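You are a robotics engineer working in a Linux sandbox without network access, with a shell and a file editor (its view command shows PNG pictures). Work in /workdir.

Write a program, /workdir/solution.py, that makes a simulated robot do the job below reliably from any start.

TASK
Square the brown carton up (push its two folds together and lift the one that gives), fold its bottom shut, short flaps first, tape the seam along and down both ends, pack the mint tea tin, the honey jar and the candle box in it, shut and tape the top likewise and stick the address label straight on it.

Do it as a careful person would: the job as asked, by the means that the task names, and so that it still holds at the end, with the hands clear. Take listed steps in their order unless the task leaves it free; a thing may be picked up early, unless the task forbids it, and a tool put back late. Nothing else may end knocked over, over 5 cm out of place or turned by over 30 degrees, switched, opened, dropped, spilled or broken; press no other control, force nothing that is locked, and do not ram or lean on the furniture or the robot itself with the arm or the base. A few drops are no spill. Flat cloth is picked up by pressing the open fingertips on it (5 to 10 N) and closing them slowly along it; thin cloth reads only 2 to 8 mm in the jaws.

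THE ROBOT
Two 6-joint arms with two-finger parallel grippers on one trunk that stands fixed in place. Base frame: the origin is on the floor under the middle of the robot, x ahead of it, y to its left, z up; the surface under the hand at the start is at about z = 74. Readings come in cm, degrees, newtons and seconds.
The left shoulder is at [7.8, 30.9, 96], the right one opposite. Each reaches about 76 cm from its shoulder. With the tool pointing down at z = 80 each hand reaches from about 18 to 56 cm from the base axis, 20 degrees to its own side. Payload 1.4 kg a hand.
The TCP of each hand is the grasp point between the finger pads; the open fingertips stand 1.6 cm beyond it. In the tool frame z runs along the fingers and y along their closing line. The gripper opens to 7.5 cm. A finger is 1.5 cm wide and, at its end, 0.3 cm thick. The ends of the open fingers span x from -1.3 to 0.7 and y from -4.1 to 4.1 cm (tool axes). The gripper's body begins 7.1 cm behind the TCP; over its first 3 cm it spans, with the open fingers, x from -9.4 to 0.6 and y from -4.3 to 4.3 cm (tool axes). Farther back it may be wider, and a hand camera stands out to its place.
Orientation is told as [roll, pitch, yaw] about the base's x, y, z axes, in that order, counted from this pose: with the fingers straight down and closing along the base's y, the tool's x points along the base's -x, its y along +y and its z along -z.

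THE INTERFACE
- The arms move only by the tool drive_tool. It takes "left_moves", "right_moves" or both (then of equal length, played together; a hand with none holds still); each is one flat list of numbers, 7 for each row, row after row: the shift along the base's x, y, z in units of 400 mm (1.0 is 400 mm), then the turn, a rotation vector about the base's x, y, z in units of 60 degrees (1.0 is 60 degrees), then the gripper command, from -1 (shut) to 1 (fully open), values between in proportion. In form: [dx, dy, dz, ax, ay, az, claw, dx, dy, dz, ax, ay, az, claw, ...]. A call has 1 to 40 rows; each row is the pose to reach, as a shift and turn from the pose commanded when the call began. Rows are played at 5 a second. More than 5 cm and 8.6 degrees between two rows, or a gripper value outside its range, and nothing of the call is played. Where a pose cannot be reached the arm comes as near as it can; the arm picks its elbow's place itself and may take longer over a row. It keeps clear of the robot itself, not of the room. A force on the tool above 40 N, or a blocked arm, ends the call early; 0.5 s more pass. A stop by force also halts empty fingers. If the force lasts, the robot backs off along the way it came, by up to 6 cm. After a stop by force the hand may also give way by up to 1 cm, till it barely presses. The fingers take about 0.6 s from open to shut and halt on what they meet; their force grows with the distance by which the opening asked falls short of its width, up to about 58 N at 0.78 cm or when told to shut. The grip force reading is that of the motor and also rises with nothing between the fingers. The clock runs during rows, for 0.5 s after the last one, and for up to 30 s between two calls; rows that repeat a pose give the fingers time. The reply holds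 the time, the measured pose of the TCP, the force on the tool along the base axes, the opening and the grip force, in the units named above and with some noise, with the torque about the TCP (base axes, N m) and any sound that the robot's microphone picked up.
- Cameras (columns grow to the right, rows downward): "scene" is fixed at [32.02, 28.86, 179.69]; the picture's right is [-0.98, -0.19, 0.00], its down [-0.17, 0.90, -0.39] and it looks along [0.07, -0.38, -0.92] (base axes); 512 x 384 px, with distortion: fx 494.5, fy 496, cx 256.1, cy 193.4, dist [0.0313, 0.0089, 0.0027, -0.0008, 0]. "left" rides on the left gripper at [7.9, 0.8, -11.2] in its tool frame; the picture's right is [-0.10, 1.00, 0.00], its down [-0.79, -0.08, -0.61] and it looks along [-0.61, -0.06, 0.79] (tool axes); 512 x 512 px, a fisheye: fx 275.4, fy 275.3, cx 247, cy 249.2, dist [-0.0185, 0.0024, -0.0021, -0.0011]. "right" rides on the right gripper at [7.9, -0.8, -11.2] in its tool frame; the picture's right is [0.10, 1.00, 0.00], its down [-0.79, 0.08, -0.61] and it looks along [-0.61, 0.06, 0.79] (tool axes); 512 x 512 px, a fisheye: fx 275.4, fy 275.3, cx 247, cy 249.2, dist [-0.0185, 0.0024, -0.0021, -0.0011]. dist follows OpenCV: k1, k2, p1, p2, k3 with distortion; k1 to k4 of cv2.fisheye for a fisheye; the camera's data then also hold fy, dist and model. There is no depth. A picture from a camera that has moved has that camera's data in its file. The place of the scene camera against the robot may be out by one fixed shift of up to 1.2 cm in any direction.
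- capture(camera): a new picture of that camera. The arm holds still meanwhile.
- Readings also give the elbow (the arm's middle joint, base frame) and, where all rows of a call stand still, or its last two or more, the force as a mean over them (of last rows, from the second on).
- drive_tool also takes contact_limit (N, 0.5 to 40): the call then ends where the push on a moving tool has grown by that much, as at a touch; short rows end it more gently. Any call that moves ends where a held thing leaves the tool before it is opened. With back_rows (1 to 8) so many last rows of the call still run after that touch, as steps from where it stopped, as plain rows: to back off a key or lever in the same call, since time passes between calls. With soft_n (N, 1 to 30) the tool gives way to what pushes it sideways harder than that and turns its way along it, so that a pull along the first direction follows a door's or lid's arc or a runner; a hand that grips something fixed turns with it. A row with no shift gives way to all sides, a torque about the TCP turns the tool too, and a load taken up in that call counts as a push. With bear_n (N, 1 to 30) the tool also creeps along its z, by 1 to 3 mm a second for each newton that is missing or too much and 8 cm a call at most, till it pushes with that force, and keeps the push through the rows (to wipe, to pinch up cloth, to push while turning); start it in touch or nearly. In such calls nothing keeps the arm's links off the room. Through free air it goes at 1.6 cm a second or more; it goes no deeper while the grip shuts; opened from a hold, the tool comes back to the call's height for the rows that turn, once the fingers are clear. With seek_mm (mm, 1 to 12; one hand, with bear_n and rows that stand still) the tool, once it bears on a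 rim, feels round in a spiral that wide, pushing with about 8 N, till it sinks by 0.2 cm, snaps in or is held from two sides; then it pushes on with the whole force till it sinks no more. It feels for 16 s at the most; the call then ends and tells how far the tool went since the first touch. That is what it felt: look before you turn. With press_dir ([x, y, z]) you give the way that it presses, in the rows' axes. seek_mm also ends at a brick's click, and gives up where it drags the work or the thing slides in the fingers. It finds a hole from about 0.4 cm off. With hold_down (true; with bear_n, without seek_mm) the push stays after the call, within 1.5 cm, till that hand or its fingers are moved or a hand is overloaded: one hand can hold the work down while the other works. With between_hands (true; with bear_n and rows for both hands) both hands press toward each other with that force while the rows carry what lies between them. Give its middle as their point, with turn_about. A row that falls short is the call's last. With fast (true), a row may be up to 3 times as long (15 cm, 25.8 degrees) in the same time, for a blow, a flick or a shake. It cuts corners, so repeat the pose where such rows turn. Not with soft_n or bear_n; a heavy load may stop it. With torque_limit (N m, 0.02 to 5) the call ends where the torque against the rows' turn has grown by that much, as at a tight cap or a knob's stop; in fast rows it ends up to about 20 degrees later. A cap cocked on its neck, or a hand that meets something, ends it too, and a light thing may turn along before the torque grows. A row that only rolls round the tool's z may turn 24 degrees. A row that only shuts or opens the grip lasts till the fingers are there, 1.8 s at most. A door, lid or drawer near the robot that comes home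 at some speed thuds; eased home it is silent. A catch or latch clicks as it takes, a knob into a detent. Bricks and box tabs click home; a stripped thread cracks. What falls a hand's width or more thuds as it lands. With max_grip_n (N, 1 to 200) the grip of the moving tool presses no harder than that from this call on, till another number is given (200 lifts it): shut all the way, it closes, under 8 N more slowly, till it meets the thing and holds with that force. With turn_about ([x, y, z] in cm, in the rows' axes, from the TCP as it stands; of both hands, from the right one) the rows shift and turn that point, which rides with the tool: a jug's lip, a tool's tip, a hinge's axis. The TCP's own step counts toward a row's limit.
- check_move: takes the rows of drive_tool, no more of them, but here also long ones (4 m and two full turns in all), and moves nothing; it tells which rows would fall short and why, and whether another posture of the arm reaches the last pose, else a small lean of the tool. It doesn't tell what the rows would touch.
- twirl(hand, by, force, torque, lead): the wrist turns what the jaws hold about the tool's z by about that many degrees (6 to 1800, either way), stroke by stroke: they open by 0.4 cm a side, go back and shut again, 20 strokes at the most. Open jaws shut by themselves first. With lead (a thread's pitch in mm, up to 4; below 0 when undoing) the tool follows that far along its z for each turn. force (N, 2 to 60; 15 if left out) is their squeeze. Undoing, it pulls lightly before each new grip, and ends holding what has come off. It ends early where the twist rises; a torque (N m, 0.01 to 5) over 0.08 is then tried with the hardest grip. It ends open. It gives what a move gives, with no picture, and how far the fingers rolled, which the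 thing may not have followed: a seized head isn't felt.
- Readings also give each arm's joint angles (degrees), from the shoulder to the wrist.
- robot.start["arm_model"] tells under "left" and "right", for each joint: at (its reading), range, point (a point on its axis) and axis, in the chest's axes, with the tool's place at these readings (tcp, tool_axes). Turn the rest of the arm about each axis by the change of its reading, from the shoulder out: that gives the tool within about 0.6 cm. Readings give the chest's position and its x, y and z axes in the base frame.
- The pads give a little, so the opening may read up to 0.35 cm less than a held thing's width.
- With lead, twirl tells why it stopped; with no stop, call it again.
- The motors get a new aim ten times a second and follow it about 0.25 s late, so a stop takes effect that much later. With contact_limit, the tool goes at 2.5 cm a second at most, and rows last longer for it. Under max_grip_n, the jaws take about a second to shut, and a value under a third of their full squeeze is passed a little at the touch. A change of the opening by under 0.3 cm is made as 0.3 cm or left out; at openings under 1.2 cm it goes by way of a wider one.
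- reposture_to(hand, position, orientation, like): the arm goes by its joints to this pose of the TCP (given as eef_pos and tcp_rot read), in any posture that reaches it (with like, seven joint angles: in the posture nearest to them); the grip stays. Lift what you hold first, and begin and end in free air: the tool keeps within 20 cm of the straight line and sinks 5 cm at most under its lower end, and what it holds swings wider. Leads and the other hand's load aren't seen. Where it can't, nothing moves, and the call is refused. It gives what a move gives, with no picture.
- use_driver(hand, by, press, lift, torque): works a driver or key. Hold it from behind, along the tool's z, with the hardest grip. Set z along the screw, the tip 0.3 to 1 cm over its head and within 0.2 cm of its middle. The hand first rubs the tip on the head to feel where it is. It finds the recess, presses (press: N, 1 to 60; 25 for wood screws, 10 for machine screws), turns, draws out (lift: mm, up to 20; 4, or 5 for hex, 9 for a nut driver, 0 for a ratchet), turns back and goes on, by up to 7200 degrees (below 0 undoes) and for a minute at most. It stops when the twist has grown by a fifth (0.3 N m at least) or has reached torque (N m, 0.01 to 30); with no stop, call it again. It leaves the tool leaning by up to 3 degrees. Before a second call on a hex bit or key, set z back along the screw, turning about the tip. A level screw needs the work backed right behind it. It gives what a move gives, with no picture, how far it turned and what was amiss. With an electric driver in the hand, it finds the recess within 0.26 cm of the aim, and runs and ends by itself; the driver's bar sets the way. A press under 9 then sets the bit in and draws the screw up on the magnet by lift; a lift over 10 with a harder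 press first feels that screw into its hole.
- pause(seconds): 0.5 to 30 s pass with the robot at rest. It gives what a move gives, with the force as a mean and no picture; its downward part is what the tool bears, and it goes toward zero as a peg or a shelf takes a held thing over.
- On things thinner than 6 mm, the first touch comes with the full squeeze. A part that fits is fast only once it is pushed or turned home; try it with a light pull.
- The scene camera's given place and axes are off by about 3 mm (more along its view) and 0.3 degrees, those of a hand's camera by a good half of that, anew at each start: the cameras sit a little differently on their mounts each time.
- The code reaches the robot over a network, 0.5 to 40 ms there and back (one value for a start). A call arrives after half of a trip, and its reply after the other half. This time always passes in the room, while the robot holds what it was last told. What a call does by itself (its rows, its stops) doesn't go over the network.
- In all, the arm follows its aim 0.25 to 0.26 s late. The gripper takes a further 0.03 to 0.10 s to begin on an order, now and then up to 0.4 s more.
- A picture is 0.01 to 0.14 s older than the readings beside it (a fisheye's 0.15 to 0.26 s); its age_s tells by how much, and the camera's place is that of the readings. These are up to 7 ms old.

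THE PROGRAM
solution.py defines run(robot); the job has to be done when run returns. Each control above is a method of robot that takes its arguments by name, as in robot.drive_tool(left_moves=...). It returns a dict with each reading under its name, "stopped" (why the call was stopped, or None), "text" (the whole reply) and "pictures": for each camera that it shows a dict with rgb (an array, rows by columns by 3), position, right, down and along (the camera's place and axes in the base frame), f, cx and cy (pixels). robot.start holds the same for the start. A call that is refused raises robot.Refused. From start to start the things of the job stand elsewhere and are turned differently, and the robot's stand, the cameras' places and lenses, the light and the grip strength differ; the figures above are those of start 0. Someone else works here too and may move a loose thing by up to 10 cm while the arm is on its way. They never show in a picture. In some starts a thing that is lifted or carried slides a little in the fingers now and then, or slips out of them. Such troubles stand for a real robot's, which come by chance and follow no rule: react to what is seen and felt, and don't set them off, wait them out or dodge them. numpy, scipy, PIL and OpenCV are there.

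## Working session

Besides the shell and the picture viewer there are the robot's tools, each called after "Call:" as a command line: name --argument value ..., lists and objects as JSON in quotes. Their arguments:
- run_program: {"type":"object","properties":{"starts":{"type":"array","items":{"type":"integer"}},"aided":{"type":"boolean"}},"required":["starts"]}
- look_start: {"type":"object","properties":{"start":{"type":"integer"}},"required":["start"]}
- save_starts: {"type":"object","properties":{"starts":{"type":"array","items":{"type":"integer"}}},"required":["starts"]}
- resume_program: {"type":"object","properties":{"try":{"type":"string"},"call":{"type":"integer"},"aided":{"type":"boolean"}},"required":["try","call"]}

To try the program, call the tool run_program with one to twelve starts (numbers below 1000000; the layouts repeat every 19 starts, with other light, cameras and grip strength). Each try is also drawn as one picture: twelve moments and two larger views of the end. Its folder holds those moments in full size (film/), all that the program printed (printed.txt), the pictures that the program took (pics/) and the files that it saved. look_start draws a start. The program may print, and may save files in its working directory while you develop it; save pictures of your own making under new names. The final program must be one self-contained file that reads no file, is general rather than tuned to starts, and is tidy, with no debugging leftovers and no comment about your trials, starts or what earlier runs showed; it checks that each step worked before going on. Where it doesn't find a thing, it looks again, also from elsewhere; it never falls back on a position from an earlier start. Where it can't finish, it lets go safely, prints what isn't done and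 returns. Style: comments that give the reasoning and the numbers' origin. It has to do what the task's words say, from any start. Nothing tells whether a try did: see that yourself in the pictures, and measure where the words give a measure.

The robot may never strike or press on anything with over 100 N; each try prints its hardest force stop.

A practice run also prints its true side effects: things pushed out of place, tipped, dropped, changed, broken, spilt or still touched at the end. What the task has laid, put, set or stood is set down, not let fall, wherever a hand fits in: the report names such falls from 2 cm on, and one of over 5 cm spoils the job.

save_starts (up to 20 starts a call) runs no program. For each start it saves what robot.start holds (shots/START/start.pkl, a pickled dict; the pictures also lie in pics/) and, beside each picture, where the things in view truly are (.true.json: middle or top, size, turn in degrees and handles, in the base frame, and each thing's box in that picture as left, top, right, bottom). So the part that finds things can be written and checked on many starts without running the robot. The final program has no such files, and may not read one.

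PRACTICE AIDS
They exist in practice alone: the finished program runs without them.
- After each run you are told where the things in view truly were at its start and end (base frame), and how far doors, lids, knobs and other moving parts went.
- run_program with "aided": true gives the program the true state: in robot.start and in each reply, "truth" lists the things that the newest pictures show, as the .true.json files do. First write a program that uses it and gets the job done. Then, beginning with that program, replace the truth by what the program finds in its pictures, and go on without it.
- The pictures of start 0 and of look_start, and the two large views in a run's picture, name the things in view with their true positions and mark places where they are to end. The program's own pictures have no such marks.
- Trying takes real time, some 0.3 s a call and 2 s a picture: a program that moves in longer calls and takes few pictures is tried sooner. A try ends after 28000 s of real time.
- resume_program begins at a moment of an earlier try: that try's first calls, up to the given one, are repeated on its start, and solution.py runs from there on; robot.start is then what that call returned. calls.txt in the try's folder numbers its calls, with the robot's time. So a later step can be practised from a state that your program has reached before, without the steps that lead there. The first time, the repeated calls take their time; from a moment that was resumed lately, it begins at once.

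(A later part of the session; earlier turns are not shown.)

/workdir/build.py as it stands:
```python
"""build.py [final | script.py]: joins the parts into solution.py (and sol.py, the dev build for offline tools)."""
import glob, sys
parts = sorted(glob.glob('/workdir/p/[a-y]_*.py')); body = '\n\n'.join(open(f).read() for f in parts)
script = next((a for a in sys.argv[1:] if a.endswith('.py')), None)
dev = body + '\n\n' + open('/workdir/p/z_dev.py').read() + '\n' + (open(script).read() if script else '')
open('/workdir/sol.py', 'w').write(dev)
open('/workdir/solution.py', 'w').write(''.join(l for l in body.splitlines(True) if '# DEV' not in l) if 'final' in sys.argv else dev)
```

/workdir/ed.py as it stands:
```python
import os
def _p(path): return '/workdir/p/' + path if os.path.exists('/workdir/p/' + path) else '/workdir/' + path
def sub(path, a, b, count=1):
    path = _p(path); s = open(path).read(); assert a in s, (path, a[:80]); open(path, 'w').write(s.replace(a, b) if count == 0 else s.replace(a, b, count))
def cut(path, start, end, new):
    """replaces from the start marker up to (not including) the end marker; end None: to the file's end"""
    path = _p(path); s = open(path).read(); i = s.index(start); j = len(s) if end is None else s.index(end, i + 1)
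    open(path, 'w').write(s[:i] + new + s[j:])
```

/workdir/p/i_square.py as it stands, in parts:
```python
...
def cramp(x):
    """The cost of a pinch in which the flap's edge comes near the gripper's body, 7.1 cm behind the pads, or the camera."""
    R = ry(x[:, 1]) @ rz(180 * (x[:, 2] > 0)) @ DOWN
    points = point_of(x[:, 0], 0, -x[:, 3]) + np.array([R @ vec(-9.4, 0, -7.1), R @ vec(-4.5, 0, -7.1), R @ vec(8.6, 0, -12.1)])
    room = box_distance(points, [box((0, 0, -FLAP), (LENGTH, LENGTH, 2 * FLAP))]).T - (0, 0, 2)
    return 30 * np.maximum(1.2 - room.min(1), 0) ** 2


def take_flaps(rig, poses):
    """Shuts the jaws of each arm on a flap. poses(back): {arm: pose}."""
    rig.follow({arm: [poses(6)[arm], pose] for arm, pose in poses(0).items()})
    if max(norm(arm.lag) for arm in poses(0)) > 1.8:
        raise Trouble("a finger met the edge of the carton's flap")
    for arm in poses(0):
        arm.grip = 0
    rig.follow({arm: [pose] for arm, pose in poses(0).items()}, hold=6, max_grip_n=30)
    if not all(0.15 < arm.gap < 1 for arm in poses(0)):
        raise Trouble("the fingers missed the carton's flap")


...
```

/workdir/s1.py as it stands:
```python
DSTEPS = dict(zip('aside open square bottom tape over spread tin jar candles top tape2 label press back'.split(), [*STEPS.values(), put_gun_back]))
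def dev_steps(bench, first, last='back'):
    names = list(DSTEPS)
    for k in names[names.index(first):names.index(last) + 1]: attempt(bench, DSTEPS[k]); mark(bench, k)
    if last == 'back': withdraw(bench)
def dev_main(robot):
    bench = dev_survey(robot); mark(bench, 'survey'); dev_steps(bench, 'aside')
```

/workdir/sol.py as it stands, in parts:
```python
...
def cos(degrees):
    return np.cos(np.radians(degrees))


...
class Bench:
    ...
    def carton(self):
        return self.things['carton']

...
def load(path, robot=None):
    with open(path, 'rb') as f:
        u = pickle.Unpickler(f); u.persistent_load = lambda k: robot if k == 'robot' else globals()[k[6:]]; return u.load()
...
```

```bash
cd /workdir; cat p/h_gun.py p/k_tape.py
```

```text
# ---------------------------------------------------------------- carrying things

def in_hand(filling, g, G):
    """A thing's balls in the frame of a tool that has this pose in the thing's."""
    return np.c_[(filling[:, :3] - g) @ G, filling[:, 3]]


def pick_up(bench, arm, name, grip, gaps, squeeze, filling, load):
    """Lifts a thing. grip(thing): the tool's pose in its frame. gaps: of the open jaws and with the thing between them.

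    filling: balls that fill it. load: its weight and its centre of mass. Both are in its frame.
    """
    rig, plan = bench.rig, []

    def hover(thing):
        plan[:] = g, G = grip(thing)
        return {arm: (thing.at(*g) + 7.5 * Z, thing.R @ G)}

    thing = bench.approach(name, hover, gap=gaps[0])
    g, G = plan
    rig.move(arm, (thing.at(*g) + 3 * Z, thing.R @ G), step=1.5)
    rig.settle(arm)
    rig.shift(arm, -3 * Z, step=0.8, hold=1)
    rig.jaws(arm, 0, max_grip_n=squeeze)
    if abs(arm.gap - gaps[1]) > 0.4:
        raise Trouble(f'the fingers missed the {name}')
    arm.cargo = bench.things.pop(name), g, G
    arm.held, arm.load = in_hand(filling, g, G), (load[0], (load[1] - g) @ G)
    rig.shift(arm, 6 * Z, step=1.5)


def set_down(bench, arm, place=None):
    """Sets what the hand carries on the table: at this place, or where it came from."""
    rig, (thing, g, G) = bench.rig, arm.cargo
    place = place or thing
    travel(rig, arm, (place.at(*g) + 4 * Z, place.R @ G), bench.space())
    rig.settle(arm)
    rig.shift(arm, -4 * Z, step=0.8, hold=1)
    arm.let_go()
    bench.note(place)
    rig.jaws(arm, max(6, arm.gap + 1.5))
    rig.shift(arm, 8 * Z, step=2, hold=2)
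    return bench.look(place, arm)


def withdraw(bench):
    """Ends whatever the hands were at: they put back what they carry, let go of the carton and go to their sides."""
    rig = bench.rig
    for arm in rig.arms:
        arm.trim = np.zeros(6)
        with suppress(Stopped):
            if arm.cargo:
                rig.jaws(arm, 0)
            elif arm.grip == 0 and arm.gap > 0.15:
                rig.jaws(arm, max(3.5, arm.gap + 1.5))
        if arm.cargo and arm.gap < 1:
            # It has slipped out, and will be looked for under the hand.
            (thing, g, G), (p, R) = arm.cargo, arm.pose
            x, y, _ = p - R @ G.T @ g
            bench.note(replace(thing, x=x, y=y, yaw=thing.yaw + rotvec(R @ G.T @ thing.R.T)[2]))
            arm.let_go()
    for arm in rig.arms * 2:
        with suppress(Stopped):       # if one arm is in the other's way, that one gets free at its second turn
            back_off(rig, arm, bench.space(), 4)
    for arm in sorted(rig.arms, key=lambda arm: bool(arm.cargo)):
        if arm.cargo:
            set_down(bench, arm)
        park(rig, arm, bench.space().plus(boxes_of(bench.doubts)))


# ---------------------------------------------------------------- the tape gun

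# In the gun's frame: where its handle is gripped, its roller, and its centre of mass (from the torque that it causes).
HANDLE, ROLLER, GUN_MASS, GUN_WEIGHT = vec(-5.5, -1.7, 2.5), vec(14, -4.9, 2.9), vec(3, 0.3, 2.6), 4.2
HANDLE_WIDTH = 2.17
GUN_BALLS = np.vstack([balls(ring(3.65, 1.05, 2.9, 2.8, 8)[:, 0], 2.7), balls(grid([-14, -11, -8], [-1.65], [2.9]), 1.6),
                       balls(grid([10], [-2], [1.6, 4.2]), 1.5), balls(grid([14], [-4.9], [1.4, 4.4]), 1.2)])
# Only with the hand's camera toward the roller does the wrist have the range for a whole seam. As the gun lies at first,
# the wrist cannot turn that far, so it is first laid aside at another angle with the plain grip.
# The work grips go by the angle of the flaps underneath: once they are shut, the carton is lower and the hand has to lean more.
# It then grips nearer to the handle's end, which its body would meet.
PLAIN_GRIP = HANDLE, ry(-18) @ DOWN
WORK_GRIPS = {0: (HANDLE, ry(-20) @ rz(180) @ DOWN), 90: (HANDLE + (-2, 0, 0.6), ry(-32) @ rz(180) @ DOWN)}


def take_gun(bench, grip):
    pick_up(bench, bench.right, GUN.name, grip, (6, HANDLE_WIDTH), 200, GUN_BALLS, (GUN_WEIGHT, GUN_MASS))


def move_gun(bench, place):
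    """Lays the gun at this place, with a grip as near to the plain one as the arm can take both here and there."""
    arm = bench.right

    def there(gun, slack):
        return max(norm(gun.at() - place.at()), abs(wrap(gun.yaw - place.yaw)) / 3) < slack

    def grip(gun):
        aside, lean, flip = np.vstack([grid(range(-40, 41, 5), (-18, -30, -42), [0]), grid(range(-40, 41, 5), (-18, -4, 10), [180])]).T
        g, G = HANDLE + 0.03 * abs(aside)[:, None] * Z, rx(aside) @ ry(lean) @ rz(flip) @ DOWN
        margins = [arm.solve(now.placed(g) + up * Z, now.R @ G)[1] for now in (gun, place) for up in (0, 8)]
        best = np.argmin(strain(np.min(margins, 0)) + abs(aside) + abs(lean + 18) / 6 + flip / 90)
        return g[best], G[best]

    if not there(bench.things[GUN.name], 2):
        take_gun(bench, grip)
        if not there(set_down(bench, arm, place), 3.5):
            raise Trouble('the tape gun has not come to its place')


def lay_gun_aside(bench, flat):
    """Lays the gun out of the way of the flat carton's next place, and so that it can be taken up for work."""
    arm, gun = bench.right, bench.homes[GUN.name]
    room = np.vstack([GUN_BALLS + (0, 0, 0, 2), GUN_BALLS * (1, 1, 0, 0)])

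    def awkward(places):
        guns = replace(gun, x=places[:, 0], y=places[:, 1], yaw=places[:, 2])
        margins = [arm.solve(guns.at(*g) + up * Z, guns.R @ G)[1] for g, G in (PLAIN_GRIP, *WORK_GRIPS.values()) for up in (0, 8)]
        near = box_distance(guns.placed(GUN_BALLS[:, :3]), flat.boxes()[:4]) - GUN_BALLS[:, 3]
        return 3 * strain(np.min(margins, 0)) + 2 * np.maximum(8 - near.min(1), 0) ** 2

    bench.gun_place = bench.best_place(gun, (gun.x, min(gun.y, -58), gun.yaw + 15), (5, 5, 20), room, awkward)
    move_gun(bench, bench.gun_place)
# ---------------------------------------------------------------- taping

TOP, END, ROLLER_RADIUS = HEIGHT / 2 + BOARD, LENGTH / 2 + BOARD / 2, 1.2


@dataclass
class Face:
    """A face of the shut carton as the roller runs over it, in the carton's frame."""
    way: np.ndarray
    inward: np.ndarray
    height: float          # from the carton's middle
    edge: float            # where it ends, along the way
    leans: tuple           # places along the way, and the gun's lean there: 90 is upright, 0 with the handle level to the left

    def point(self, along):
        return self.way * along - self.inward * self.height

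    def spot(self, along, off=0.0):
        """The roller's middle and the gun's lean."""
        return self.point(along) - self.inward * (ROLLER_RADIUS + off), np.interp(along, *self.leans)


# The roll touches a face once the handle trails by 41 degrees; the wrist does not have the range for much less than that.
RIGHT_END = Face(Z, -X, END, TOP, ((0.5, 5), (124, 118)))
SEAM = Face(-X, -Z, TOP, END, ((-11, -7, -2, 4, 9.5), (118, 100, 95, 70, 38)))
LEFT_END = Face(-Z, X, END, math.inf, ((0,), (36,)))
HANDOVER, TAPE_END, CUT_LEAN = -2, 1.5, 55
READY, SIGHTING = (vec(15.5, 0, 10.5), 102), (vec(15.5, 0, 7.5), 110)
FIRST_HALF = [RIGHT_END.spot(-2.8, 2.6), RIGHT_END.spot(TOP), SEAM.spot(HANDOVER + 1)]
SECOND_HALF = [SEAM.spot(HANDOVER), SEAM.spot(4), SEAM.spot(END), LEFT_END.spot(-TOP, 1), LEFT_END.spot(TAPE_END),
               (LEFT_END.spot(TAPE_END, 1)[0], CUT_LEAN)]
WAY_BACK = [(vec(-16, 0, 10), 60), (vec(-4, 0, 10.5), 76), (vec(9, 0, 10), 95)]


def gun_pose(carton, point, lean):
    R, (g, G) = carton.R @ ry(lean) @ rx(90), WORK_GRIPS[carton.under]
    return carton.at(*point) + R @ (g - ROLLER), R @ G


def work_place(bench, carton, room):
    """A place where the carton can be folded and taped: the stroke takes nearly all the range of the right wrist."""
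    arm, space = bench.right, Space(BODY + boxes_of(bench.others('carton', GUN.name)))
    held, arm.held = arm.held, in_hand(GUN_BALLS, *WORK_GRIPS[carton.under])
    wish, give = (38, -21, -56), (1.5, 3, 3)

    def awkward(places):
        cartons = replace(carton, x=places[:, 0], y=places[:, 1], yaw=places[:, 2])
        # The left arm holds the carton from the far side, and must not have to reach across the right hand's way.
        beyond = dot(ARM_BASES[1][0] - cartons.at(), cartons.R[..., 1])
        total = norm((places - wish) / give) ** 2 + np.maximum(1 - beyond, 0) ** 2 / 2
        # The start of the stroke is farthest out, and has to be in reach even if the carton comes to stand a little askew.
        total += strain(arm.solve(*gun_pose(replace(cartons, yaw=cartons.yaw + 2.5), *FIRST_HALF[0]))[1])
        for spot in [READY, *FIRST_HALF[:2], *SECOND_HALF[2:]]:
            total = posture_cost(arm, *gun_pose(cartons, *spot), HANDLE_WIDTH, space, total, room=2.5, keep=150)
        return total - norm((places - wish) / give) ** 2

    place = bench.best_place(carton, wish, give, np.vstack([balls(rectangle(0, 0, 0, LENGTH, WIDTH, 4)[:, 0], 3), room]), awkward)
    arm.held = held
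    return place


class Stroke:
    """The tape gun on its way over the carton.

    At the roller the arm yields a centimetre to each newton, and the tape drags with 2 to 6 N. So the gun goes in short
    steps, each of which makes up for the lag and the drift of the last, and it feels where the edges are.
    """

    def __init__(self, bench):
        self.rig, self.arm, self.carton = bench.rig, bench.right, bench.carton
        self.face, self.lean, self.aside, self.drag = RIGHT_END, READY[1], 0.0, 1.2
        self.veer = 0.0      # how far the roller is to be beside the seam at the left end
        self.bench = bench  # DEV

    @property
    def roller(self):
        (p, R), (_, g, G) = self.arm.pose, self.arm.cargo
        return (p + R @ ((ROLLER - g) @ G) - self.carton.at()) @ self.carton.R

    def go(self, point, lean, press=0.0, pull=0.0, **options):
        track = self.veer * np.clip(-point[0] / END, 0, 1)
        p, R = gun_pose(self.carton, point + (track + self.aside) * Y, lean)
        force = self.carton.R @ (self.face.inward * press + self.face.way * pull)
        self.rig.move(self.arm, (p, R, np.r_[force, np.cross(self.carton.at(*point) - p, force)]), **options)
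        self.lean, self.aside = lean, np.clip(self.aside + 0.6 * (track - self.roller[1]), -2.5, 2.5)
        show_roller(self, point, press, pull)  # DEV

    def land(self):
        """Drawn backward, the gun cuts the tape, so it has to be moving up when it first touches."""
        self.go(*RIGHT_END.spot(-2.8, 2.6), hold=2)
        self.go(*RIGHT_END.spot(-2, 0.5))
        self.go(*RIGHT_END.spot(-1), 3)

    def roll(self, until):
        """Rolls to this place on the face, or till the roller sinks over its edge. Returns how deep the face was felt to lie."""
        face = self.face
        aim, level = self.roller @ face.way, self.roller @ face.inward
        while self.roller @ face.way < until - 0.7:
            ending = self.roller @ face.way > face.edge - 2.8
            aim += 0.7 if ending else 1.5
            self.go(*face.spot(aim), 4 if ending else 5.5, self.drag)
            lag, depth = aim - self.roller @ face.way, self.roller @ face.inward
            if ending and depth > level + 0.9:
                break
            if lag > 4 or depth > 2 - face.height:
                raise Trouble('the tape gun does not roll along the carton')
            self.drag, level = np.clip(self.drag + 0.7 * lag, -2, 8), level if ending else depth
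        return level + ROLLER_RADIUS

    def roll_onto(self, face):
        """Rolls over the edge onto the next face. The roller leaps off there, and is brought back so that no part stays bare."""
        along = self.roll(self.face.edge + 4) + 1.7
        self.face, self.drag = face, max(self.drag, 1)
        pull = self.drag if self.roller @ face.way < along else 0
        for _ in range(4):
            self.go(*face.spot(along, 0.3), 0, pull)
            lag = along - self.roller @ face.way
            if abs(lag) < 0.6:
                break
            pull = np.clip(pull + 0.9 * lag, -2, 8)
        for press in (3, 5.5):
            self.go(*face.spot(along), press, max(pull, 0))

    def cut(self):
        """Leant far back over the tape, the gun cuts it about 2 cm behind the roller."""
        for lean in (44, CUT_LEAN):
            self.go(self.face.spot(self.roller @ self.face.way)[0], lean, 4)

    def leave(self):
        u, _, w = self.face.spot(self.roller @ self.face.way, 3)[0]
        self.go(vec(u, 0, w + 1), self.lean)
        self.go(vec(u, 0, 10), np.clip(self.lean, 60, 115))
        self.go(*WAY_BACK[-1], step=2)


def steadying_pose(bench, spots, gap, above, low, high, wish):
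    """A pose in which the left hand can press on the shut carton while the gun passes these spots.

    low, high and wish: its u and v, the way that it leans, how far, and its turn about the fingers.
    """
    left, right, carton = bench.left, bench.right, replace(bench.carton, near=90, far=90)
    space = bench.space('carton').plus([PLATFORM_BERTH], carton.boxes())
    for spot in spots:
        space = space.beside(right, right.solve(*gun_pose(carton, *spot))[0], HANDLE_WIDTH)

    def pose(x):
        return tip_at(carton.at(0, 0, TOP) + x[..., :2] @ carton.R.T[:2], carton.R @ rz(x[..., 2]) @ ry(-x[..., 3]) @ rz(x[..., 4]) @ DOWN)

    def cost(arm, x):
        total = 4 * norm((x - wish) / np.subtract(high, low)) ** 2 + strain(arm.solve(*raised(pose(x), above))[1])
        return posture_cost(arm, *pose(x), gap, space, total + digging(pose(x)[1]), keep=700)

    return pose(best_hand([left], cost, low, high, 'hold the carton for the tape gun')[1])


def sight_gun(view, carton, felt):
    """The carton where the right arm has to take it to be, so that the roller runs on the seam.

    The view looks along the seam at the roller. felt: the roller's place by the arm's readings, which may be 2 cm out.
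    """
    def tints(u, v, w):
        return view.read(view.tint, view.camera.project(carton.at() + point_of(u, v, w) @ carton.R.T))

    def tape(tints_beside):
        """How much deeper in colour than both its sides a band of the tape's width, 4.8 cm, is."""
        return np.min([(tints_beside(2 * side) - tints_beside(2.8 * side)) @ (0, 1, 1) for side in (-1, 1)], 0)

    lines, u = grid(np.arange(-2, 2, 0.05), np.arange(-0.14, 0.14, 0.005)), np.arange(-10, 4, 0.5)
    v = lines[:, :1] + lines[:, 1:] * (u + 6)
    crack = (np.minimum(tints(u, v - 0.3, TOP), tints(u, v + 0.3, TOP)) - tints(u, v, TOP))[..., 0]
    offset, slope = peak(lines, np.clip(np.maximum(crack, tape(lambda off: tints(u, v + off, TOP))), 0, 0.4).mean(1))
    spots = grid(np.arange(-4.5, 4.5, 0.1), np.arange(4, 9, 0.25))
    found = tape(lambda off: tints(felt[0], spots[:, :1] + off, spots[:, 1:] + np.linspace(-1, 1, 7))).mean(1)
    print('  SIGHT seam %.1f %.1f roller' % (offset, np.degrees(slope)), peak(spots, found), '%.2f' % found.max())  # DEV
    if found.max() < 0.25:
        raise Trouble("the tape gun's roller is not to be seen")
    beside = peak(spots, found)[0] - offset - slope * (felt[0] + 6)
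    x, y, _ = carton.at(0, felt[1] - beside - slope * felt[0])
    return replace(carton, x=x, y=y, yaw=carton.yaw + math.degrees(slope))


def tape_seam(bench, place):
    """Tapes up the right end, along the seam and down the left end, while the left hand holds flaps and carton."""
    rig, left, right = bench.rig, bench.left, bench.right

    def press(pose, gap, above):
        travel(rig, left, raised(pose, above), bench.space(), gap)
        rig.settle(left)
        # The fingers touch before they press, or the soft wrist would swing them aside.
        rig.move(left, *[(*pose, -force * Z) for force in range(0, 17, 2)], step=0.7, hold=2)
        if left.lag[2] > 1.5:
            raise Trouble('the long flaps do not go down')

    def lift():
        left.trim = np.zeros(6)
        rig.shift(left, 3 * Z)

    if bench.failures:
        with suppress(Trouble):
            return check_tape(bench)
    slide(bench, place, 1.4 - bench.failures / 8)
    park(rig, left, bench.space())
    move_gun(bench, bench.gun_place)
    take_gun(bench, lambda _: WORK_GRIPS[bench.carton.under])
    travel(rig, right, gun_pose(bench.carton, *READY), bench.space())
    bench.view(left, bench.carton.at(4, 0, 6), bench.space(), Z - 1.3 * bench.carton.R[:, 0], 34)
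    bench.look(bench.carton, left)
    # First the open hand presses on both long flaps, leant so that its camera looks along the seam between the fingers.
    on_flaps = steadying_pose(bench, FIRST_HALF[1:], gap=7, above=6.5,
                              low=(-7, -0.1, -10, 32, -1), high=(-5, 0.1, 10, 46, 1), wish=(-6, 0, 0, 36, 0))
    beside_seam = steadying_pose(bench, SECOND_HALF + WAY_BACK[:2], gap=0, above=4,
                                 low=(-8, 5.2, -120, 10, -180), high=(4, 6, 30, 75, 180), wish=(-5, 5.5, -45, 30, 0))
    press(on_flaps, 7, 6.5)
    travel(rig, right, gun_pose(bench.note(replace(bench.carton, near=90, far=90)), *SIGHTING), bench.space(), hold=3)
    stroke = Stroke(bench)
    stroke.carton = sight_gun(View(rig.capture('left'), rig), bench.carton, stroke.roller)
    Dev.pics[-1].sight = bench.carton, Stroke(bench).roller, true_roller(bench), right.pose; show_roller(stroke, SIGHTING[0], 0, 0)  # DEV
    try:
        stroke.land()
        stroke.roll_onto(SEAM)
        stroke.roll(HANDOVER)
        # The tape now holds the flaps. It would drag the carton along while the left hand makes way, so the gun stops pulling.
        stroke.go(*SEAM.spot(stroke.roller @ SEAM.way), 5.5)
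        lift()
        press(beside_seam, 0, 4)
        # Tape only sticks within 1.4 cm of the seam, and this far from the sighting the arm may be out to either side.
        stroke.veer = (0, 0.8, -0.6, 1.4, 0.4)[bench.failures]
        stroke.roll_onto(LEFT_END)
        stroke.roll(TAPE_END)
        stroke.cut()
    finally:
        # The carton is held until the gun is far off, so that tape that has not been cut tears instead of lifting it.
        stroke.leave()
        set_down(bench, right, bench.gun_place)
        lift()
    park(rig, left, bench.space())
    check_tape(bench)


def check_tape(bench):
    """Looks at the carton from above and from both ends. The tape is deeper in colour than the card beside it, or glares."""
    carton, space = replace(bench.carton, near=90, far=90), bench.space()
    park(bench.rig, bench.right, space)
    # The right camera cannot get round to face its end, and looks from the near side.
    looks = (bench.left, 3, (0, 0, 1), 30), (bench.left, -8, (-1.2, 0, 1), 30), (bench.right, 9, (1.3, -0.8, 0.8), 26)
    views = [View(bench.view(arm, carton.at(u, 0, 3), space, carton.R @ way, far), bench.rig) for arm, u, way, far in looks]
    carton = locate(views, carton, 6, 20, bench.others('carton'))[0]
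    parts = (('left end', LEFT_END, np.linspace(-3, -1.5, 4)), ('right end', RIGHT_END, np.linspace(1.5, 3, 4)),
             ('seam', SEAM, np.arange(-10, 11)))
    parts = (('L', LEFT_END, np.arange(-4, 4, 0.5)), ('R', RIGHT_END, np.arange(4, -4, -0.5)), *parts)  # DEV
    for name, face, spots in parts:
        points = carton.at() + np.array([[face.point(along) + v * Y for v in (-4.5, -0.8, 0.8, 4.5)] for along in spots]) @ carton.R.T
        seen = np.array([view.sees(points.reshape(-1, 3), []).reshape(-1, 4).min(1) for view in views])
        # Seen edge on, a face cannot be told from what lies behind it.
        seen *= [unit(points[:, 1] - view.camera.p) @ carton.R @ face.inward > 0.15 for view in views]
        tints = np.array([view.read(view.tint, view.camera.project(points)) for view in views])
        shows = (((tints[:, :, [1, 2]] - tints[:, :, [0, 3]]) @ [(0, 0.7), (1, 0), (1, 0)]).min(2).max(2) * seen).max(0)
        print('  TAPE', name, ' '.join('%d' % v for v in 100 * shows), seen.mean(1))  # DEV
        if len(name) == 1: continue  # DEV
        if (shows < 0.1).sum() > 1:
            raise Trouble(f"the carton's {name} is not taped")
    bench.note(replace(carton, taped=True))
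```

```bash
cd /workdir; grep -n "cramp" p/*.py; cat p/a_base.py | sed -n 95,226p; cat q8.py; cat data.py
```

```text
p/i_square.py:137:def cramp(x):
p/i_square.py:181:                total = norm(x[:, [0, 1, 4]] / (3, 20, 8)) ** 2 + 3 * (3.5 - x[:, 3]) + cramp(x)
p/i_square.py:335:            total += 2 * (3.5 - x[:, 3]) + cramp(x)
    return Rotation.from_matrix(R).as_rotvec(degrees=True)


def apply(R, v):
    return (R @ v[..., None])[..., 0]


def frame(z, x):
    """The rotation with this z axis whose x axis is nearest to x."""
    z = unit(z)
    x = unit(x - z * (x @ z))
    return np.column_stack([x, np.cross(z, x), z])


def grid(*axes):
    return np.stack(np.meshgrid(*axes, indexing='ij'), -1).reshape(-1, len(axes)).astype(float)


def steps_between(a, b, step, turn):
    return max(1, math.ceil(max(norm(b[0] - a[0]) / step, norm(rotvec(b[1] @ a[1].T)) / turn)))


def between(a, b, count):
    """Evenly spaced poses (position, rotation) after a, up to b."""
    w = rotvec(b[1] @ a[1].T)
    return [(a[0] + (b[0] - a[0]) * t, turned(w * t) @ a[1]) for t in np.arange(1, count + 1) / count]


def box(centre, size, R=np.eye(3)):
    return vec(*centre), R, vec(*size) / 2


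def bar(a, b, width, across):
    return box((a + b) / 2, (width, width, norm(b - a) + width * 0.9), frame(b - a, across))


def box_distance(points, boxes):
    """Distance of each point to the nearest box, negative inside it."""
    points = points.astype(np.float32)
    least = np.full(points.shape[:-1], 99, np.float32)
    for centre, R, half in boxes:
        out = np.abs(points @ R.astype(np.float32) - (centre @ R).astype(np.float32)) - half.astype(np.float32)
        most = np.maximum(np.maximum(out[..., 0], out[..., 1]), out[..., 2])
        out = np.maximum(out, 0)
        least = np.minimum(least, np.where(most > 0, np.sqrt(np.einsum('...i,...i', out, out)), most))
    return least


def balls(points, radius):
    return np.c_[points, np.full(len(points), float(radius))]


def search(cost, low, high, tries=3000, rounds=5):
    """Least cost within bounds, by random tries that narrow round the best few. cost takes rows of parameters."""
    low, high = vec(*low), vec(*high)
    x = RANDOM.uniform(low, high, (tries, len(low)))
    f = cost(x)
    for i in range(rounds):
        best = np.argsort(f)[:max(2, 24 >> i)]
        spread = np.minimum(high - low, 90) * 0.12 * 0.65 ** i
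        new = np.clip(x[RANDOM.choice(best, 240)] + RANDOM.normal(0, spread, (240, len(low))), low, high)
        x, f = np.vstack([x[best], new]), np.r_[f[best], cost(new)]
    return x[f.argmin()], f.min()


# ---------------------------------------------------------------- kinematics

# Link lengths and joint ranges as robot.start["arm_model"] has them, for the six joints that move.
# side is +1 for the left arm and -1 for the right one, which is its mirror image.
UPPER_ARM, FOREARM, WRIST_LINK, ELBOW_BEND = 26.4, 25.22, 7.41, 13.76
WRIST = vec(-4.395, 0, -16.6)          # where the last two axes cross, in the tool frame
Q_MIN, Q_MAX = vec(-148, -88, 2, -88, 2, -118), vec(173, 118, 175, 88, 178, 118)
DOWN = np.diag([-1.0, 1.0, -1.0])      # the tool's axes at roll = pitch = yaw = 0
TIP = vec(-0.3, 0, 1.6)                # the middle of the fingers' ends, in the tool frame


def shoulder(side):
    return vec(6, 30 * side, 96)


def chain(side, q):
    """Tool position and rotation for joint angles q, with a point on each joint's axis and that axis."""
    swing = rz(-side * q[..., 0])
    outward, across = swing[..., 0], swing[..., 1]

    def link(pitch, length):
        return length * (outward * sin(pitch)[..., None] + Z * cos(pitch)[..., None])

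    pitch = q[..., 1:4].sum(-1)
    base = shoulder(side) + 0 * outward
    hinge = base + 2 * outward
    elbow = hinge + link(q[..., 1], UPPER_ARM)
    knuckle = elbow + link(q[..., 1] + q[..., 2] - ELBOW_BEND, FOREARM)
    wrist = knuckle + link(pitch, WRIST_LINK)
    last = swing @ ry(pitch)
    R = last @ rx(-side * (q[..., 4] - 90)) @ rz(-side * q[..., 5])
    axes = [-side * Z, across, across, across, -side * last[..., 0], -side * R[..., 2]]
    return wrist - R @ WRIST, R, [base, hinge, elbow, knuckle, wrist, wrist], axes


def forward(side, q):
    return chain(side, q)[:2]


def inverse(side, p, R):
    """Joint angles for tool poses, elbow up. Out of reach the elbow comes out straight."""
    wrist = p + R @ WRIST - shoulder(side)
    azimuth = np.degrees(np.arctan2(wrist[..., 1], wrist[..., 0]))
    swing, z = rz(azimuth), R[..., 2]
    pitch = (np.degrees(np.arctan2(dot(z, swing[..., 0]), z[..., 2])) + 30) % 360 - 30
    q5 = 90 + side * np.degrees(np.arcsin(np.clip(dot(z, swing[..., 1]), -1, 1)))
    axis5 = (swing @ ry(pitch))[..., 0]
    q6 = side * np.degrees(np.arctan2(dot(axis5, R[..., 1]), dot(axis5, R[..., 0])))
    out = np.hypot(wrist[..., 0], wrist[..., 1]) - 2 - WRIST_LINK * sin(pitch)
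    up = wrist[..., 2] - WRIST_LINK * cos(pitch)
    bend = np.degrees(np.arccos(np.clip((out ** 2 + up ** 2 - UPPER_ARM ** 2 - FOREARM ** 2) / (2 * UPPER_ARM * FOREARM), -1, 1)))
    q2 = np.degrees(np.arctan2(out, up) - np.arctan2(FOREARM * sin(bend), UPPER_ARM + FOREARM * cos(bend)))
    q3 = bend + ELBOW_BEND
    return np.stack([-side * azimuth, q2, q3, pitch - q2 - q3, q5, q6], -1)


def weight_torques(q):
    """What the arm's own weight puts on each joint, in N m."""
    pitch = q[..., 1:4].sum(-1)
    wrist = (0.8 + 0.44 * sin(q[..., 4])) * sin(pitch)
    elbow = wrist + 5.07 * sin(q[..., 1] + q[..., 2] - ELBOW_BEND)
    return np.stack([0 * pitch, elbow + 8.1 * sin(q[..., 1]), elbow, wrist, -0.44 * cos(pitch) * cos(q[..., 4]), 0 * pitch], -1)


def tip_at(point, R):
    """The tool pose that puts the fingertips at this point."""
    return point - R @ TIP, R
from data import *
ims = []
for s, n in (2001, 1491), (2004, 668), (2009, 668):
    d = f'runs/131_start{s}'
    bench = load(d + '/state_survey.pkl')[0]; cams = list(pictures(d[5:]).values())
    i = max(k for k, c in enumerate(cams) if c.n <= n + 1); own = cams[i - 2:i + 1]
    carton = replace(next(c.found for c in cams[i::-1] if getattr(c, 'found', None) is not None and c.found.name == 'carton'), near=90, far=90)
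    views = [View(c, bench.rig) for c in own]; c0 = carton; carton, sc = locate(views, carton, 6, 20, []); v = views[2]
    pts = np.array([carton.at(END, y, w) for y in (-4.5, -0.8, 0.8, 4.5) for w in (3, 1.5)])
    print(s, sc, carton.at() - c0.at(), carton.yaw - c0.yaw, carton.skew, 'facing', unit(v.camera.p - pts[2]) @ carton.R @ X, 'hidden', hidden(v.camera.p, pts, carton.boxes()) * 1, 'free', v.sees(pts, []))
    im = (v.camera.rgb * (0.5 + 0.5 * v.free[..., None] / v.ONE)).astype(np.uint8); ims.append(dots(im, v.camera, pts)[::-1, ::-1])
show(ims, 3, scale=0.8)
from sol import *
import glob, json
def rundir(n): return f'/workdir/runs/{79 if n < 10 else 80:03d}_start{n}'
def calib(n): return load(f'/workdir/cal/{n}.pkl')
def show(ims, cols, path='v/a.png', scale=1):
    ims = [np.clip(i, 0, 255).astype(np.uint8) for i in ims]; ims = [np.dstack([i] * 3) if i.ndim == 2 else i for i in ims]
    h, w = max(i.shape[0] for i in ims), max(i.shape[1] for i in ims); rows = -(-len(ims) // cols); out = np.zeros((rows * h, cols * w, 3), np.uint8)
    for k, i in enumerate(ims): out[k // cols * h:k // cols * h + i.shape[0], k % cols * w:k % cols * w + i.shape[1]] = i
    if scale != 1: out = cv2.resize(out, None, fx=scale, fy=scale, interpolation=cv2.INTER_AREA if scale < 1 else cv2.INTER_CUBIC)
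    cv2.imwrite(path, out[..., ::-1])
def pictures(run, state=None):
    d = glob.glob(f'/workdir/runs/{run}')[0]; cams = load(d + '/pics.pkl')
    files = sorted((f for f in glob.glob(d + '/pics/*.png') if '/000_' not in f), key=lambda f: int(f.split('/')[-1].split('_')[0]))[-len(cams):]
    for c, f in zip(cams, files):
        assert c.name in f, (c.name, f)
        c.rgb = cv2.imread(f)[..., ::-1].copy(); c.file = f[f.rindex('/') + 1:-4]; c.mask = HAND_MASK if c.fisheye else np.full(c.rgb.shape[:2], 255, np.uint8)
    return {c.file: c for c in cams}
def dots(im, c, pts, col=(0, 255, 0), k=1):
    for p in c.project(pts): cv2.circle(im, tuple(int(v) for v in (p + 0.5) * k), 2, col, -1)
    return im
```

```bash
cd /workdir; cat p/z_dev.py; ls runs | grep -E "^13[1-6]"
```

```text
# ---------------------------------------------------------------- DEV ONLY
import re, pickle, sys, time, contextlib, traceback, os
np.set_printoptions(precision=1, suppress=True, linewidth=200)
class Dev:
    n = 0; truth = {}; fresh = {}; pics = []; calls = 0; reply = {'text': ''}
def note_truth(reply):
    Dev.fresh = {t['name'].replace('brown carton ', ''): t for t in reply.get('truth', [])}; Dev.truth.update(Dev.fresh)
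def fmt(v, d=1): return ' '.join(f'{x:.{d}f}' for x in v)
def flaps_text():
    T = Dev.fresh; sh = lambda k: ''.join(w[0].upper() if w == 'back' else w[0] for w in k.split()[:2])
    out = [f"{sh(k)}={t['now']:.0f}" for k, t in sorted(T.items(), key=lambda k: k[0].split()[1:]) if 'now' in t and 'flap' in k and abs(t['now']) > 1.5 and not ('bottom' in k and abs(t['now'] - 90) < 0.5)]
    for k in ('left wall', 'right wall', 'back wall'):
        if k in T: out.append('th=%.0f' % (T[k]['now'] if k[0] != 'b' else 180 - T[k]['now'])); break
    if 'brown carton' in T: t = T['brown carton']; out.append(f"{fmt(t['centre'])} y{t['yaw']:.0f} t{t['tilt']}")
    return ' '.join(out)
class Spy:
    def __init__(s, robot): Dev.last = robot.start; s.r = robot; s.start = robot.start; s.Refused = robot.Refused; note_truth(robot.start)
    def __getattr__(s, k):
        def call(**kw):
            r = getattr(s.r, k)(**kw); Dev.n += 1
            if k != 'check_move': note_truth(r); Dev.reply = r
            if k == 'drive_tool': Dev.last = r
            return r
        return call
_drive, _capture = Rig.drive, Rig.capture
def drive(self, part, options):
    try: _drive(self, part, options)
    except Unreachable as e: Dev.reply = dict(Dev.last, text='', stopped='UNREACHABLE ' + re.sub(r'(, \d+)+|; another.*', '', str(e))); raise
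    finally:
        extra = [l for l in Dev.reply['text'].split('\n') if not l.startswith(('clock', 'left_', 'right_', 'chest', 'left joints', 'right joints'))]
        print(f'[{Dev.n}]', ' | '.join(f"{a.name[0]} {fmt(a.goal[0] + a.goal[1] @ TIP)} e {fmt(a.lag)} F {fmt(Dev.reply[a.name + '_force'], 0)}" + (f' gap {a.gap}' if abs(a.gap - a.grip) > 0.15 else '') for a in part[0]), '|', flaps_text(), *(['!!', Dev.reply['stopped'], *extra] if extra or Dev.reply['stopped'] else []))
def capture(self, name):
    c = _capture(self, name); c.truth = dict(Dev.truth); c.fresh = set(Dev.fresh); c.n = Dev.n; Dev.pics.append(c); return c
Rig.drive, Rig.capture = drive, capture
class Pickler(pickle.Pickler):
    def persistent_id(s, o):
        if isinstance(o, Spy): return 'robot'
        if isinstance(o, type) and o.__name__ in globals() and globals()[o.__name__] is o and o.__module__ == __name__: return 'class:' + o.__name__
def save(obj, path):
    with open(path, 'wb') as f: Pickler(f).dump(obj)
def load(path, robot=None):
    with open(path, 'rb') as f:
        u = pickle.Unpickler(f); u.persistent_load = lambda k: robot if k == 'robot' else globals()[k[6:]]; return u.load()
def resume(robot, pattern):
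    import glob
    def off(f):
        b = load(f, robot)[0]; return sum(norm(a.reading[0] - robot.start[a.name + '_eef_pos']) for a in b.rig.arms)
    f = min(glob.glob('/workdir/runs/' + pattern), key=off); print('RESUME', f, off(f)); bench, Dev.n, Dev.truth = load(f, robot); Dev.start = int(re.search(r'start(\d+)', f)[1])
    if not hasattr(bench, 'gun_place'): bench.gun_place = bench.things['tape gun']
    return bench
TRUE = {'mint tea tin': ('mint tea tin', 0, 90), 'honey jar': ('honey jar', 0, 1e-3), 'candle box': ('candle box', 0, 180), 'tray': ('gift tray', 0, 180), 'label': ('address label', 90, 360), 'label on the carton': ('address label', 90, 180), 'tape gun': ('red tape gun', 0, 360)}
def true_carton(T):
    for a, b in (('left wall', 'right wall'), ('brown carton', 'back wall')):
        if a in T and b in T and 'brown carton' in T: return (vec(*T[a]['centre']) + T[b]['centre']) / 2, T['brown carton']['yaw']
def error_of(t, T):
    if t.name == 'carton':
        c = true_carton(T)
        if c: return vec(*(t.at() - c[0]), wrap(t.yaw - c[1], 180))
    elif t.name in TRUE and TRUE[t.name][0] in T:
        k, dy, period = TRUE[t.name]; return vec(t.x - T[k]['centre'][0], t.y - T[k]['centre'][1], 0, wrap(t.yaw - T[k]['yaw'] - dy, period))
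def report(bench, model, found, score, fits):
    e = error_of(found, Dev.truth); g = getattr(bench, 'gauge', 0)
    print('  LOOK', found.name, fmt((found.x, found.y, found.yaw)), ('skew %.0f' % found.skew if found.name == 'carton' else ''), 'moved', fmt((found.x - model.x, found.y - model.y, found.yaw - model.yaw)), 'score %.2f' % score, *['(%.2f)' % f[1] for f in fits[1:]], 'err', '?' if e is None else fmt(e - g))
    for c in Dev.pics[-len(bench.views):]: c.found = found
def mark(bench, name):
    views, bench.views = bench.views, []; save((bench, Dev.n, Dev.truth), f'state_{name}.pkl'); bench.views = views
    print('MARK', name, 'call', Dev.n, 'cpu %.0f' % time.process_time(), 'clock', Dev.reply.get('clock') if isinstance(Dev.reply, dict) else '')
def dev_survey(robot):
    bench = survey(robot)
    E = {k: error_of(t, Dev.truth) for k, t in bench.things.items()}; E = {k: e for k, e in E.items() if e is not None}
    bench.gauge = np.median(list(E.values()), 0) * (1, 1, 0, 0) if E else 0
    print('gauge', bench.gauge, *[f'| {k[:3]} {fmt(e - bench.gauge)}' for k, e in E.items()])
    return bench
def run(robot):
    t = time.time()
    with open('out.txt', 'w', buffering=1) as f, contextlib.redirect_stdout(f):
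        try: dev_main(Spy(robot))
        except Exception: traceback.print_exc(file=f); sys.stderr.write('EXC\n')
    for c in Dev.pics: c.rgb = c.mask = None
    save(Dev.pics, 'pics.pkl'); print('wall', round(time.time() - t), 'cpu', round(time.process_time()))
def true_roller(bench):
    T = Dev.fresh; g = T.get('red tape gun'); c = bench.carton
    pair = next(((a, b) for a, b in (('left wall', 'right wall'), ('brown carton', 'back wall')) if a in T and b in T), None)
    if g is None or 'brown carton' not in T: return None
    R = rz(c.yaw + wrap(T['brown carton']['yaw'] - c.yaw, 180))
    if pair: mid = (vec(*T[pair[0]]['centre']) + T[pair[1]]['centre']) / 2
    else: d = vec(*T['brown carton']['centre']); s = np.sign((c.at() - d) @ R[:, 1]); mid = d + R @ vec(0.35, 7.63 * s, 0)
    G = bench.right.pose[1] @ WORK_GRIPS[c.under][1].T; a = unit(vec(*g['centre']) - g['handles'][0]); b = G @ unit(vec(9.36, 1.75, 0))
    return (vec(*g['centre']) + turned(np.degrees(np.cross(b, a))) @ G @ vec(14, -4.9, 0) - mid) @ R
def show_roller(stroke, want, press, pull):
    bench = stroke.bench; t = true_roller(bench); G = bench.carton.R.T @ bench.right.pose[1] @ WORK_GRIPS[bench.carton.under][1].T
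    h = ' '.join(l[7:] for l in Dev.reply['text'].split('\n') if l.startswith('heard'))
    print(f'<{Dev.n}>', fmt(want[::2]), 'F', fmt((press, pull)), '| is', fmt(stroke.roller), 'L%.0f' % np.degrees(np.arctan2(-G[2, 0], G[0, 0])), 'a%.1f' % stroke.aside, '| T', '?' if t is None else fmt(t), h)
_play = Rig.play
def trace(rows=3, every=0, cams=('scene',)):
    """plays in short calls, with pictures"""
    def play(self, all_rows, **o):
        n = len(next(iter(all_rows.values())))
        if not rows or len(all_rows) < Dev.trace_arms: return _play(self, all_rows, **o)
        for k, i in enumerate(range(0, n, rows)):
            _play(self, {a: own[i:i + rows] for a, own in all_rows.items()}, **o)
            if every and k % every == 0:
                for c in cams: self.capture(c)
    Rig.play = play
Dev.trace_arms = 2
131_start1998
131_start1999
131_start2000
131_start2001
131_start2002
131_start2004
131_start2008
131_start2009
132_start2009
133_start3002
133_start3003
133_start3004
133_start3012
133_start3016
133_start3017
133_start3018
133_start3020
134_start3002
135_start3017
136_start3020
136_start3025
136_start3027
136_start3029
136_start3032
136_start3033
136_start3038
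136_start3039
```

```bash
cd /workdir; cat > /tmp/e.py <<'E'
from ed import *
sub('i_square.py', '''def take_flaps(rig, poses):''', '''def jam(x, failures):
    """The cost of a pinch in which a flap that cannot give way blocks the jaws' rack, 5.3 cm behind the pads."""
    return 30 * np.maximum(x[:, 3] + 0.6 + 0.3 * failures - 5.3 * cos(x[:, 1]), 0) ** 2


def take_flaps(rig, poses):''')
sub('i_square.py', '''+ 3 * (3.5 - x[:, 3]) + cramp(x)
                # A flap that cannot give way blocks the jaws' rack, which crosses the gap 5.3 cm behind the pads.
                total += 30 * np.maximum(x[:, 3] + 0.6 - 5.3 * cos(x[:, 1]), 0) ** 2
''', '''+ 3 * (3.5 - x[:, 3]) + cramp(x) + jam(x, self.bench.failures)
''')
sub('i_square.py', '''total += 2 * (3.5 - x[:, 3]) + cramp(x)
''', '''total += 2 * (3.5 - x[:, 3]) + cramp(x) + jam(x, bench.failures) * (bench.failures > 1 or not carton.lying)
''')
E
PYTHONPATH=. python3 /tmp/e.py; python3 build.py s1.py; cat > q9.py <<'E'
from data import *
for d in sorted(glob.glob('runs/13[136]_start*'), key=lambda d: int(d.split('start')[1]) % 19):
    try: b = load(d + '/state_survey.pkl')[0]
    except Exception as e: continue
    s = int(d.split('start')[1])
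    print(s % 19, s, 'R', b.right.offsets, b.right.shift, '| L', b.left.offsets, b.left.shift, '| sc', b.rig.scene_shift)
E
python3 q9.py
```

```text
0 3002 R [-0.3  0.1 -0.6 -2.5 -0.2 -2.3] [-1.  -0.1  0.5] | L [ 0.3  0.7  0.2  0.  -0.9 -3.1] [1.1 0.1 1. ] | sc [-0.   0.  -0.9]
1 3003 R [ 0.5  0.7 -0.7  4.1  2.   0.6] [1.1 0.1 0.3] | L [-0.2  0.4  0.3  1.4 -0.6  1. ] [ 0.3 -0.3  0.4] | sc [-0.1  0.  -1.2]
2 3004 R [-0.2  0.3 -1.3  2.5  0.1  1.1] [ 0.7  0.3 -0.1] | L [ 0.   0.2  1.  -3.4 -0.9  1.3] [-0.2  0.4  0.9] | sc [-0.  -0.  -1.2]
3 1998 R [-0.1  0.1 -0.6  0.5  0.3  1.6] [0.  0.2 0.5] | L [-0.   0.3  0.1  1.4 -1.1 -0.6] [1.  0.4 0.6] | sc [-0.1 -0.  -1.7]
4 1999 R [ 0.1  0.4 -0.7  2.1  0.8 -2.9] [0.3 0.2 0.3] | L [ 0.2  0.4 -0.7 -2.2 -1.  -0.2] [-1.1  0.3  0.4] | sc [ 0.1 -0.  -1.8]
4 3025 R [ 0.4  0.2 -0.3  2.   0.8 -2.7] [1.2 0.3 0.6] | L [-0.1  0.5 -1.  -1.9 -1.  -0.4] [-0.5  0.3  0.4] | sc [-0.  -0.  -0.8]
5 2000 R [-0.  -0.1  0.  -2.5 -1.3  0.3] [-0.9 -0.6  0.6] | L [-0.1  0.  -0.5 -4.  -1.7 -2.4] [-1.9  0.5  0.4] | sc [ 0.2  0.  -0.7]
6 2001 R [ 0.6 -0.  -0.3 -1.2  1.9 -0.7] [0.1 0.3 0.5] | L [-0.3 -0.  -0.4 -1.2 -1.5 -1.8] [0.2 0.2 0.1] | sc [-0.  -0.  -0.9]
6 3027 R [ 0.8 -0.1 -0.2 -1.2  1.9 -0.7] [-0.3 -0.1  0.3] | L [-0.6  0.3 -0.5 -1.3 -1.5 -1.9] [-0.5 -0.3  0.2] | sc [ 0.1  0.  -1.2]
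7 2002 R [ 0.2  0.6 -0.4  4.1 -0.5  1.5] [ 2.1 -0.6  0.2] | L [-0.2  0.5 -0.1  1.6 -0.9 -1. ] [ 1.3 -0.3  0.4] | sc [-0.2  0.1 -1.2]
8 3029 R [ 1.   0.2 -1.  -1.4  2.3  4.3] [-0.4 -0.4  0.3] | L [-0.  -0.1 -0.1 -5.7  0.1  0.1] [-1.8 -0.1  0.4] | sc [ 0.2  0.  -1.1]
9 2004 R [-0.   0.4 -0.7  1.3 -0.5  4.8] [ 0.4 -0.2  0.4] | L [-0.5  0.6 -0.5  0.3 -1.7  1.4] [0.2 0.4 0.3] | sc [-0.  -0.  -1.2]
10 3012 R [-0.2  0.3 -0.2  1.  -0.  -1.3] [0.  0.4 0.6] | L [-0.2  0.5  0.  -2.9 -1.5  4.4] [-1.1  0.7  0.7] | sc [ 0.1 -0.1 -1.3]
11 3032 R [-0.1  0.   0.5  1.1 -0.4  0. ] [0.7 0.1 0.6] | L [-1.1  0.5 -0.3  1.5 -3.1  1.4] [0.2 0.3 0.2] | sc [-0.1 -0.  -1. ]
12 3033 R [ 0.6 -0.6 -0.5  0.8  1.8  2.7] [ 0.5 -0.6 -0.4] | L [ 0.3 -0.5 -0.5 -2.3  1.7 -4. ] [-0.8 -1.1 -0.1] | sc [ 0.   0.1 -1.5]
13 2008 R [ 0.1  0.  -0.3  1.6  0.1  2.5] [ 0.7 -0.4  0.3] | L [ 0.1  0.4  0.3  3.2 -0.7 -0.8] [ 1.8 -0.1  0.5] | sc [-0.2  0.  -1.2]
14 2009 R [-0.5  0.2 -0.5 -1.3 -1.6  0.7] [-0.3 -0.6  0.4] | L [ 0.6  0.3  0.1  0.6  1.7 -0.8] [ 0.9 -0.6  0.4] | sc [-0.   0.1 -1. ]
14 3016 R [-0.2  0.3 -0.9 -1.  -1.5  0.7] [-1.  -0.4  0.4] | L [ 0.2  0.3 -0.   0.6  1.7 -0.7] [-0.1 -0.4  0.5] | sc [ 0.1  0.1 -0.7]
15 3017 R [ 0.9  0.2 -0.4  1.3  1.7  1.7] [0.6 0.  0.6] | L [-0.6  0.5  0.   2.4 -1.2  0.5] [1.1 0.1 0.7] | sc [-0.1 -0.  -1.1]
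16 3018 R [-0.4 -0.1  0.1 -1.  -1.3 -2.4] [-0.2  0.3  0.2] | L [-0.4 -0.1 -0.1  2.6 -0.5  0.7] [ 1.2  0.1 -0. ] | sc [-0.1 -0.  -1. ]
17 3038 R [ 0.1  0.3  0.6  0.7  1.5 -1.1] [0.4 0.6 1.2] | L [-0.   0.2  0.2 -1.6 -1.2  1.4] [-0.4  0.5  1. ] | sc [-0.  -0.1 -2.1]
18 3039 R [-0.1 -0.  -0.6 10.2 -2.  -1.8] [ 3.5 -0.4 -1.4] | L [-0.5  0.1 -1.   2.3  0.2 -2.6] [ 0.  -0.7 -0.1] | sc [-0.2  0.1 -1.2]
18 3020 R [-0.1  0.5 -1.3 10.5 -2.1 -1.6] [ 3.2 -0.4 -1.3] | L [ 0.1  0.1 -0.7  2.1  0.4 -2.7] [ 0.3 -0.1 -0.1] | sc [-0.2  0.  -1.6]
18 3020 R [ 0.1  0.2 -1.1 10.4 -2.1 -1.6] [ 3.1 -0.4 -1.4] | L [ 0.1  0.1 -0.7  2.   0.3 -2.7] [ 0.3  0.  -0.2] | sc [-0.2  0.  -1.8]
```

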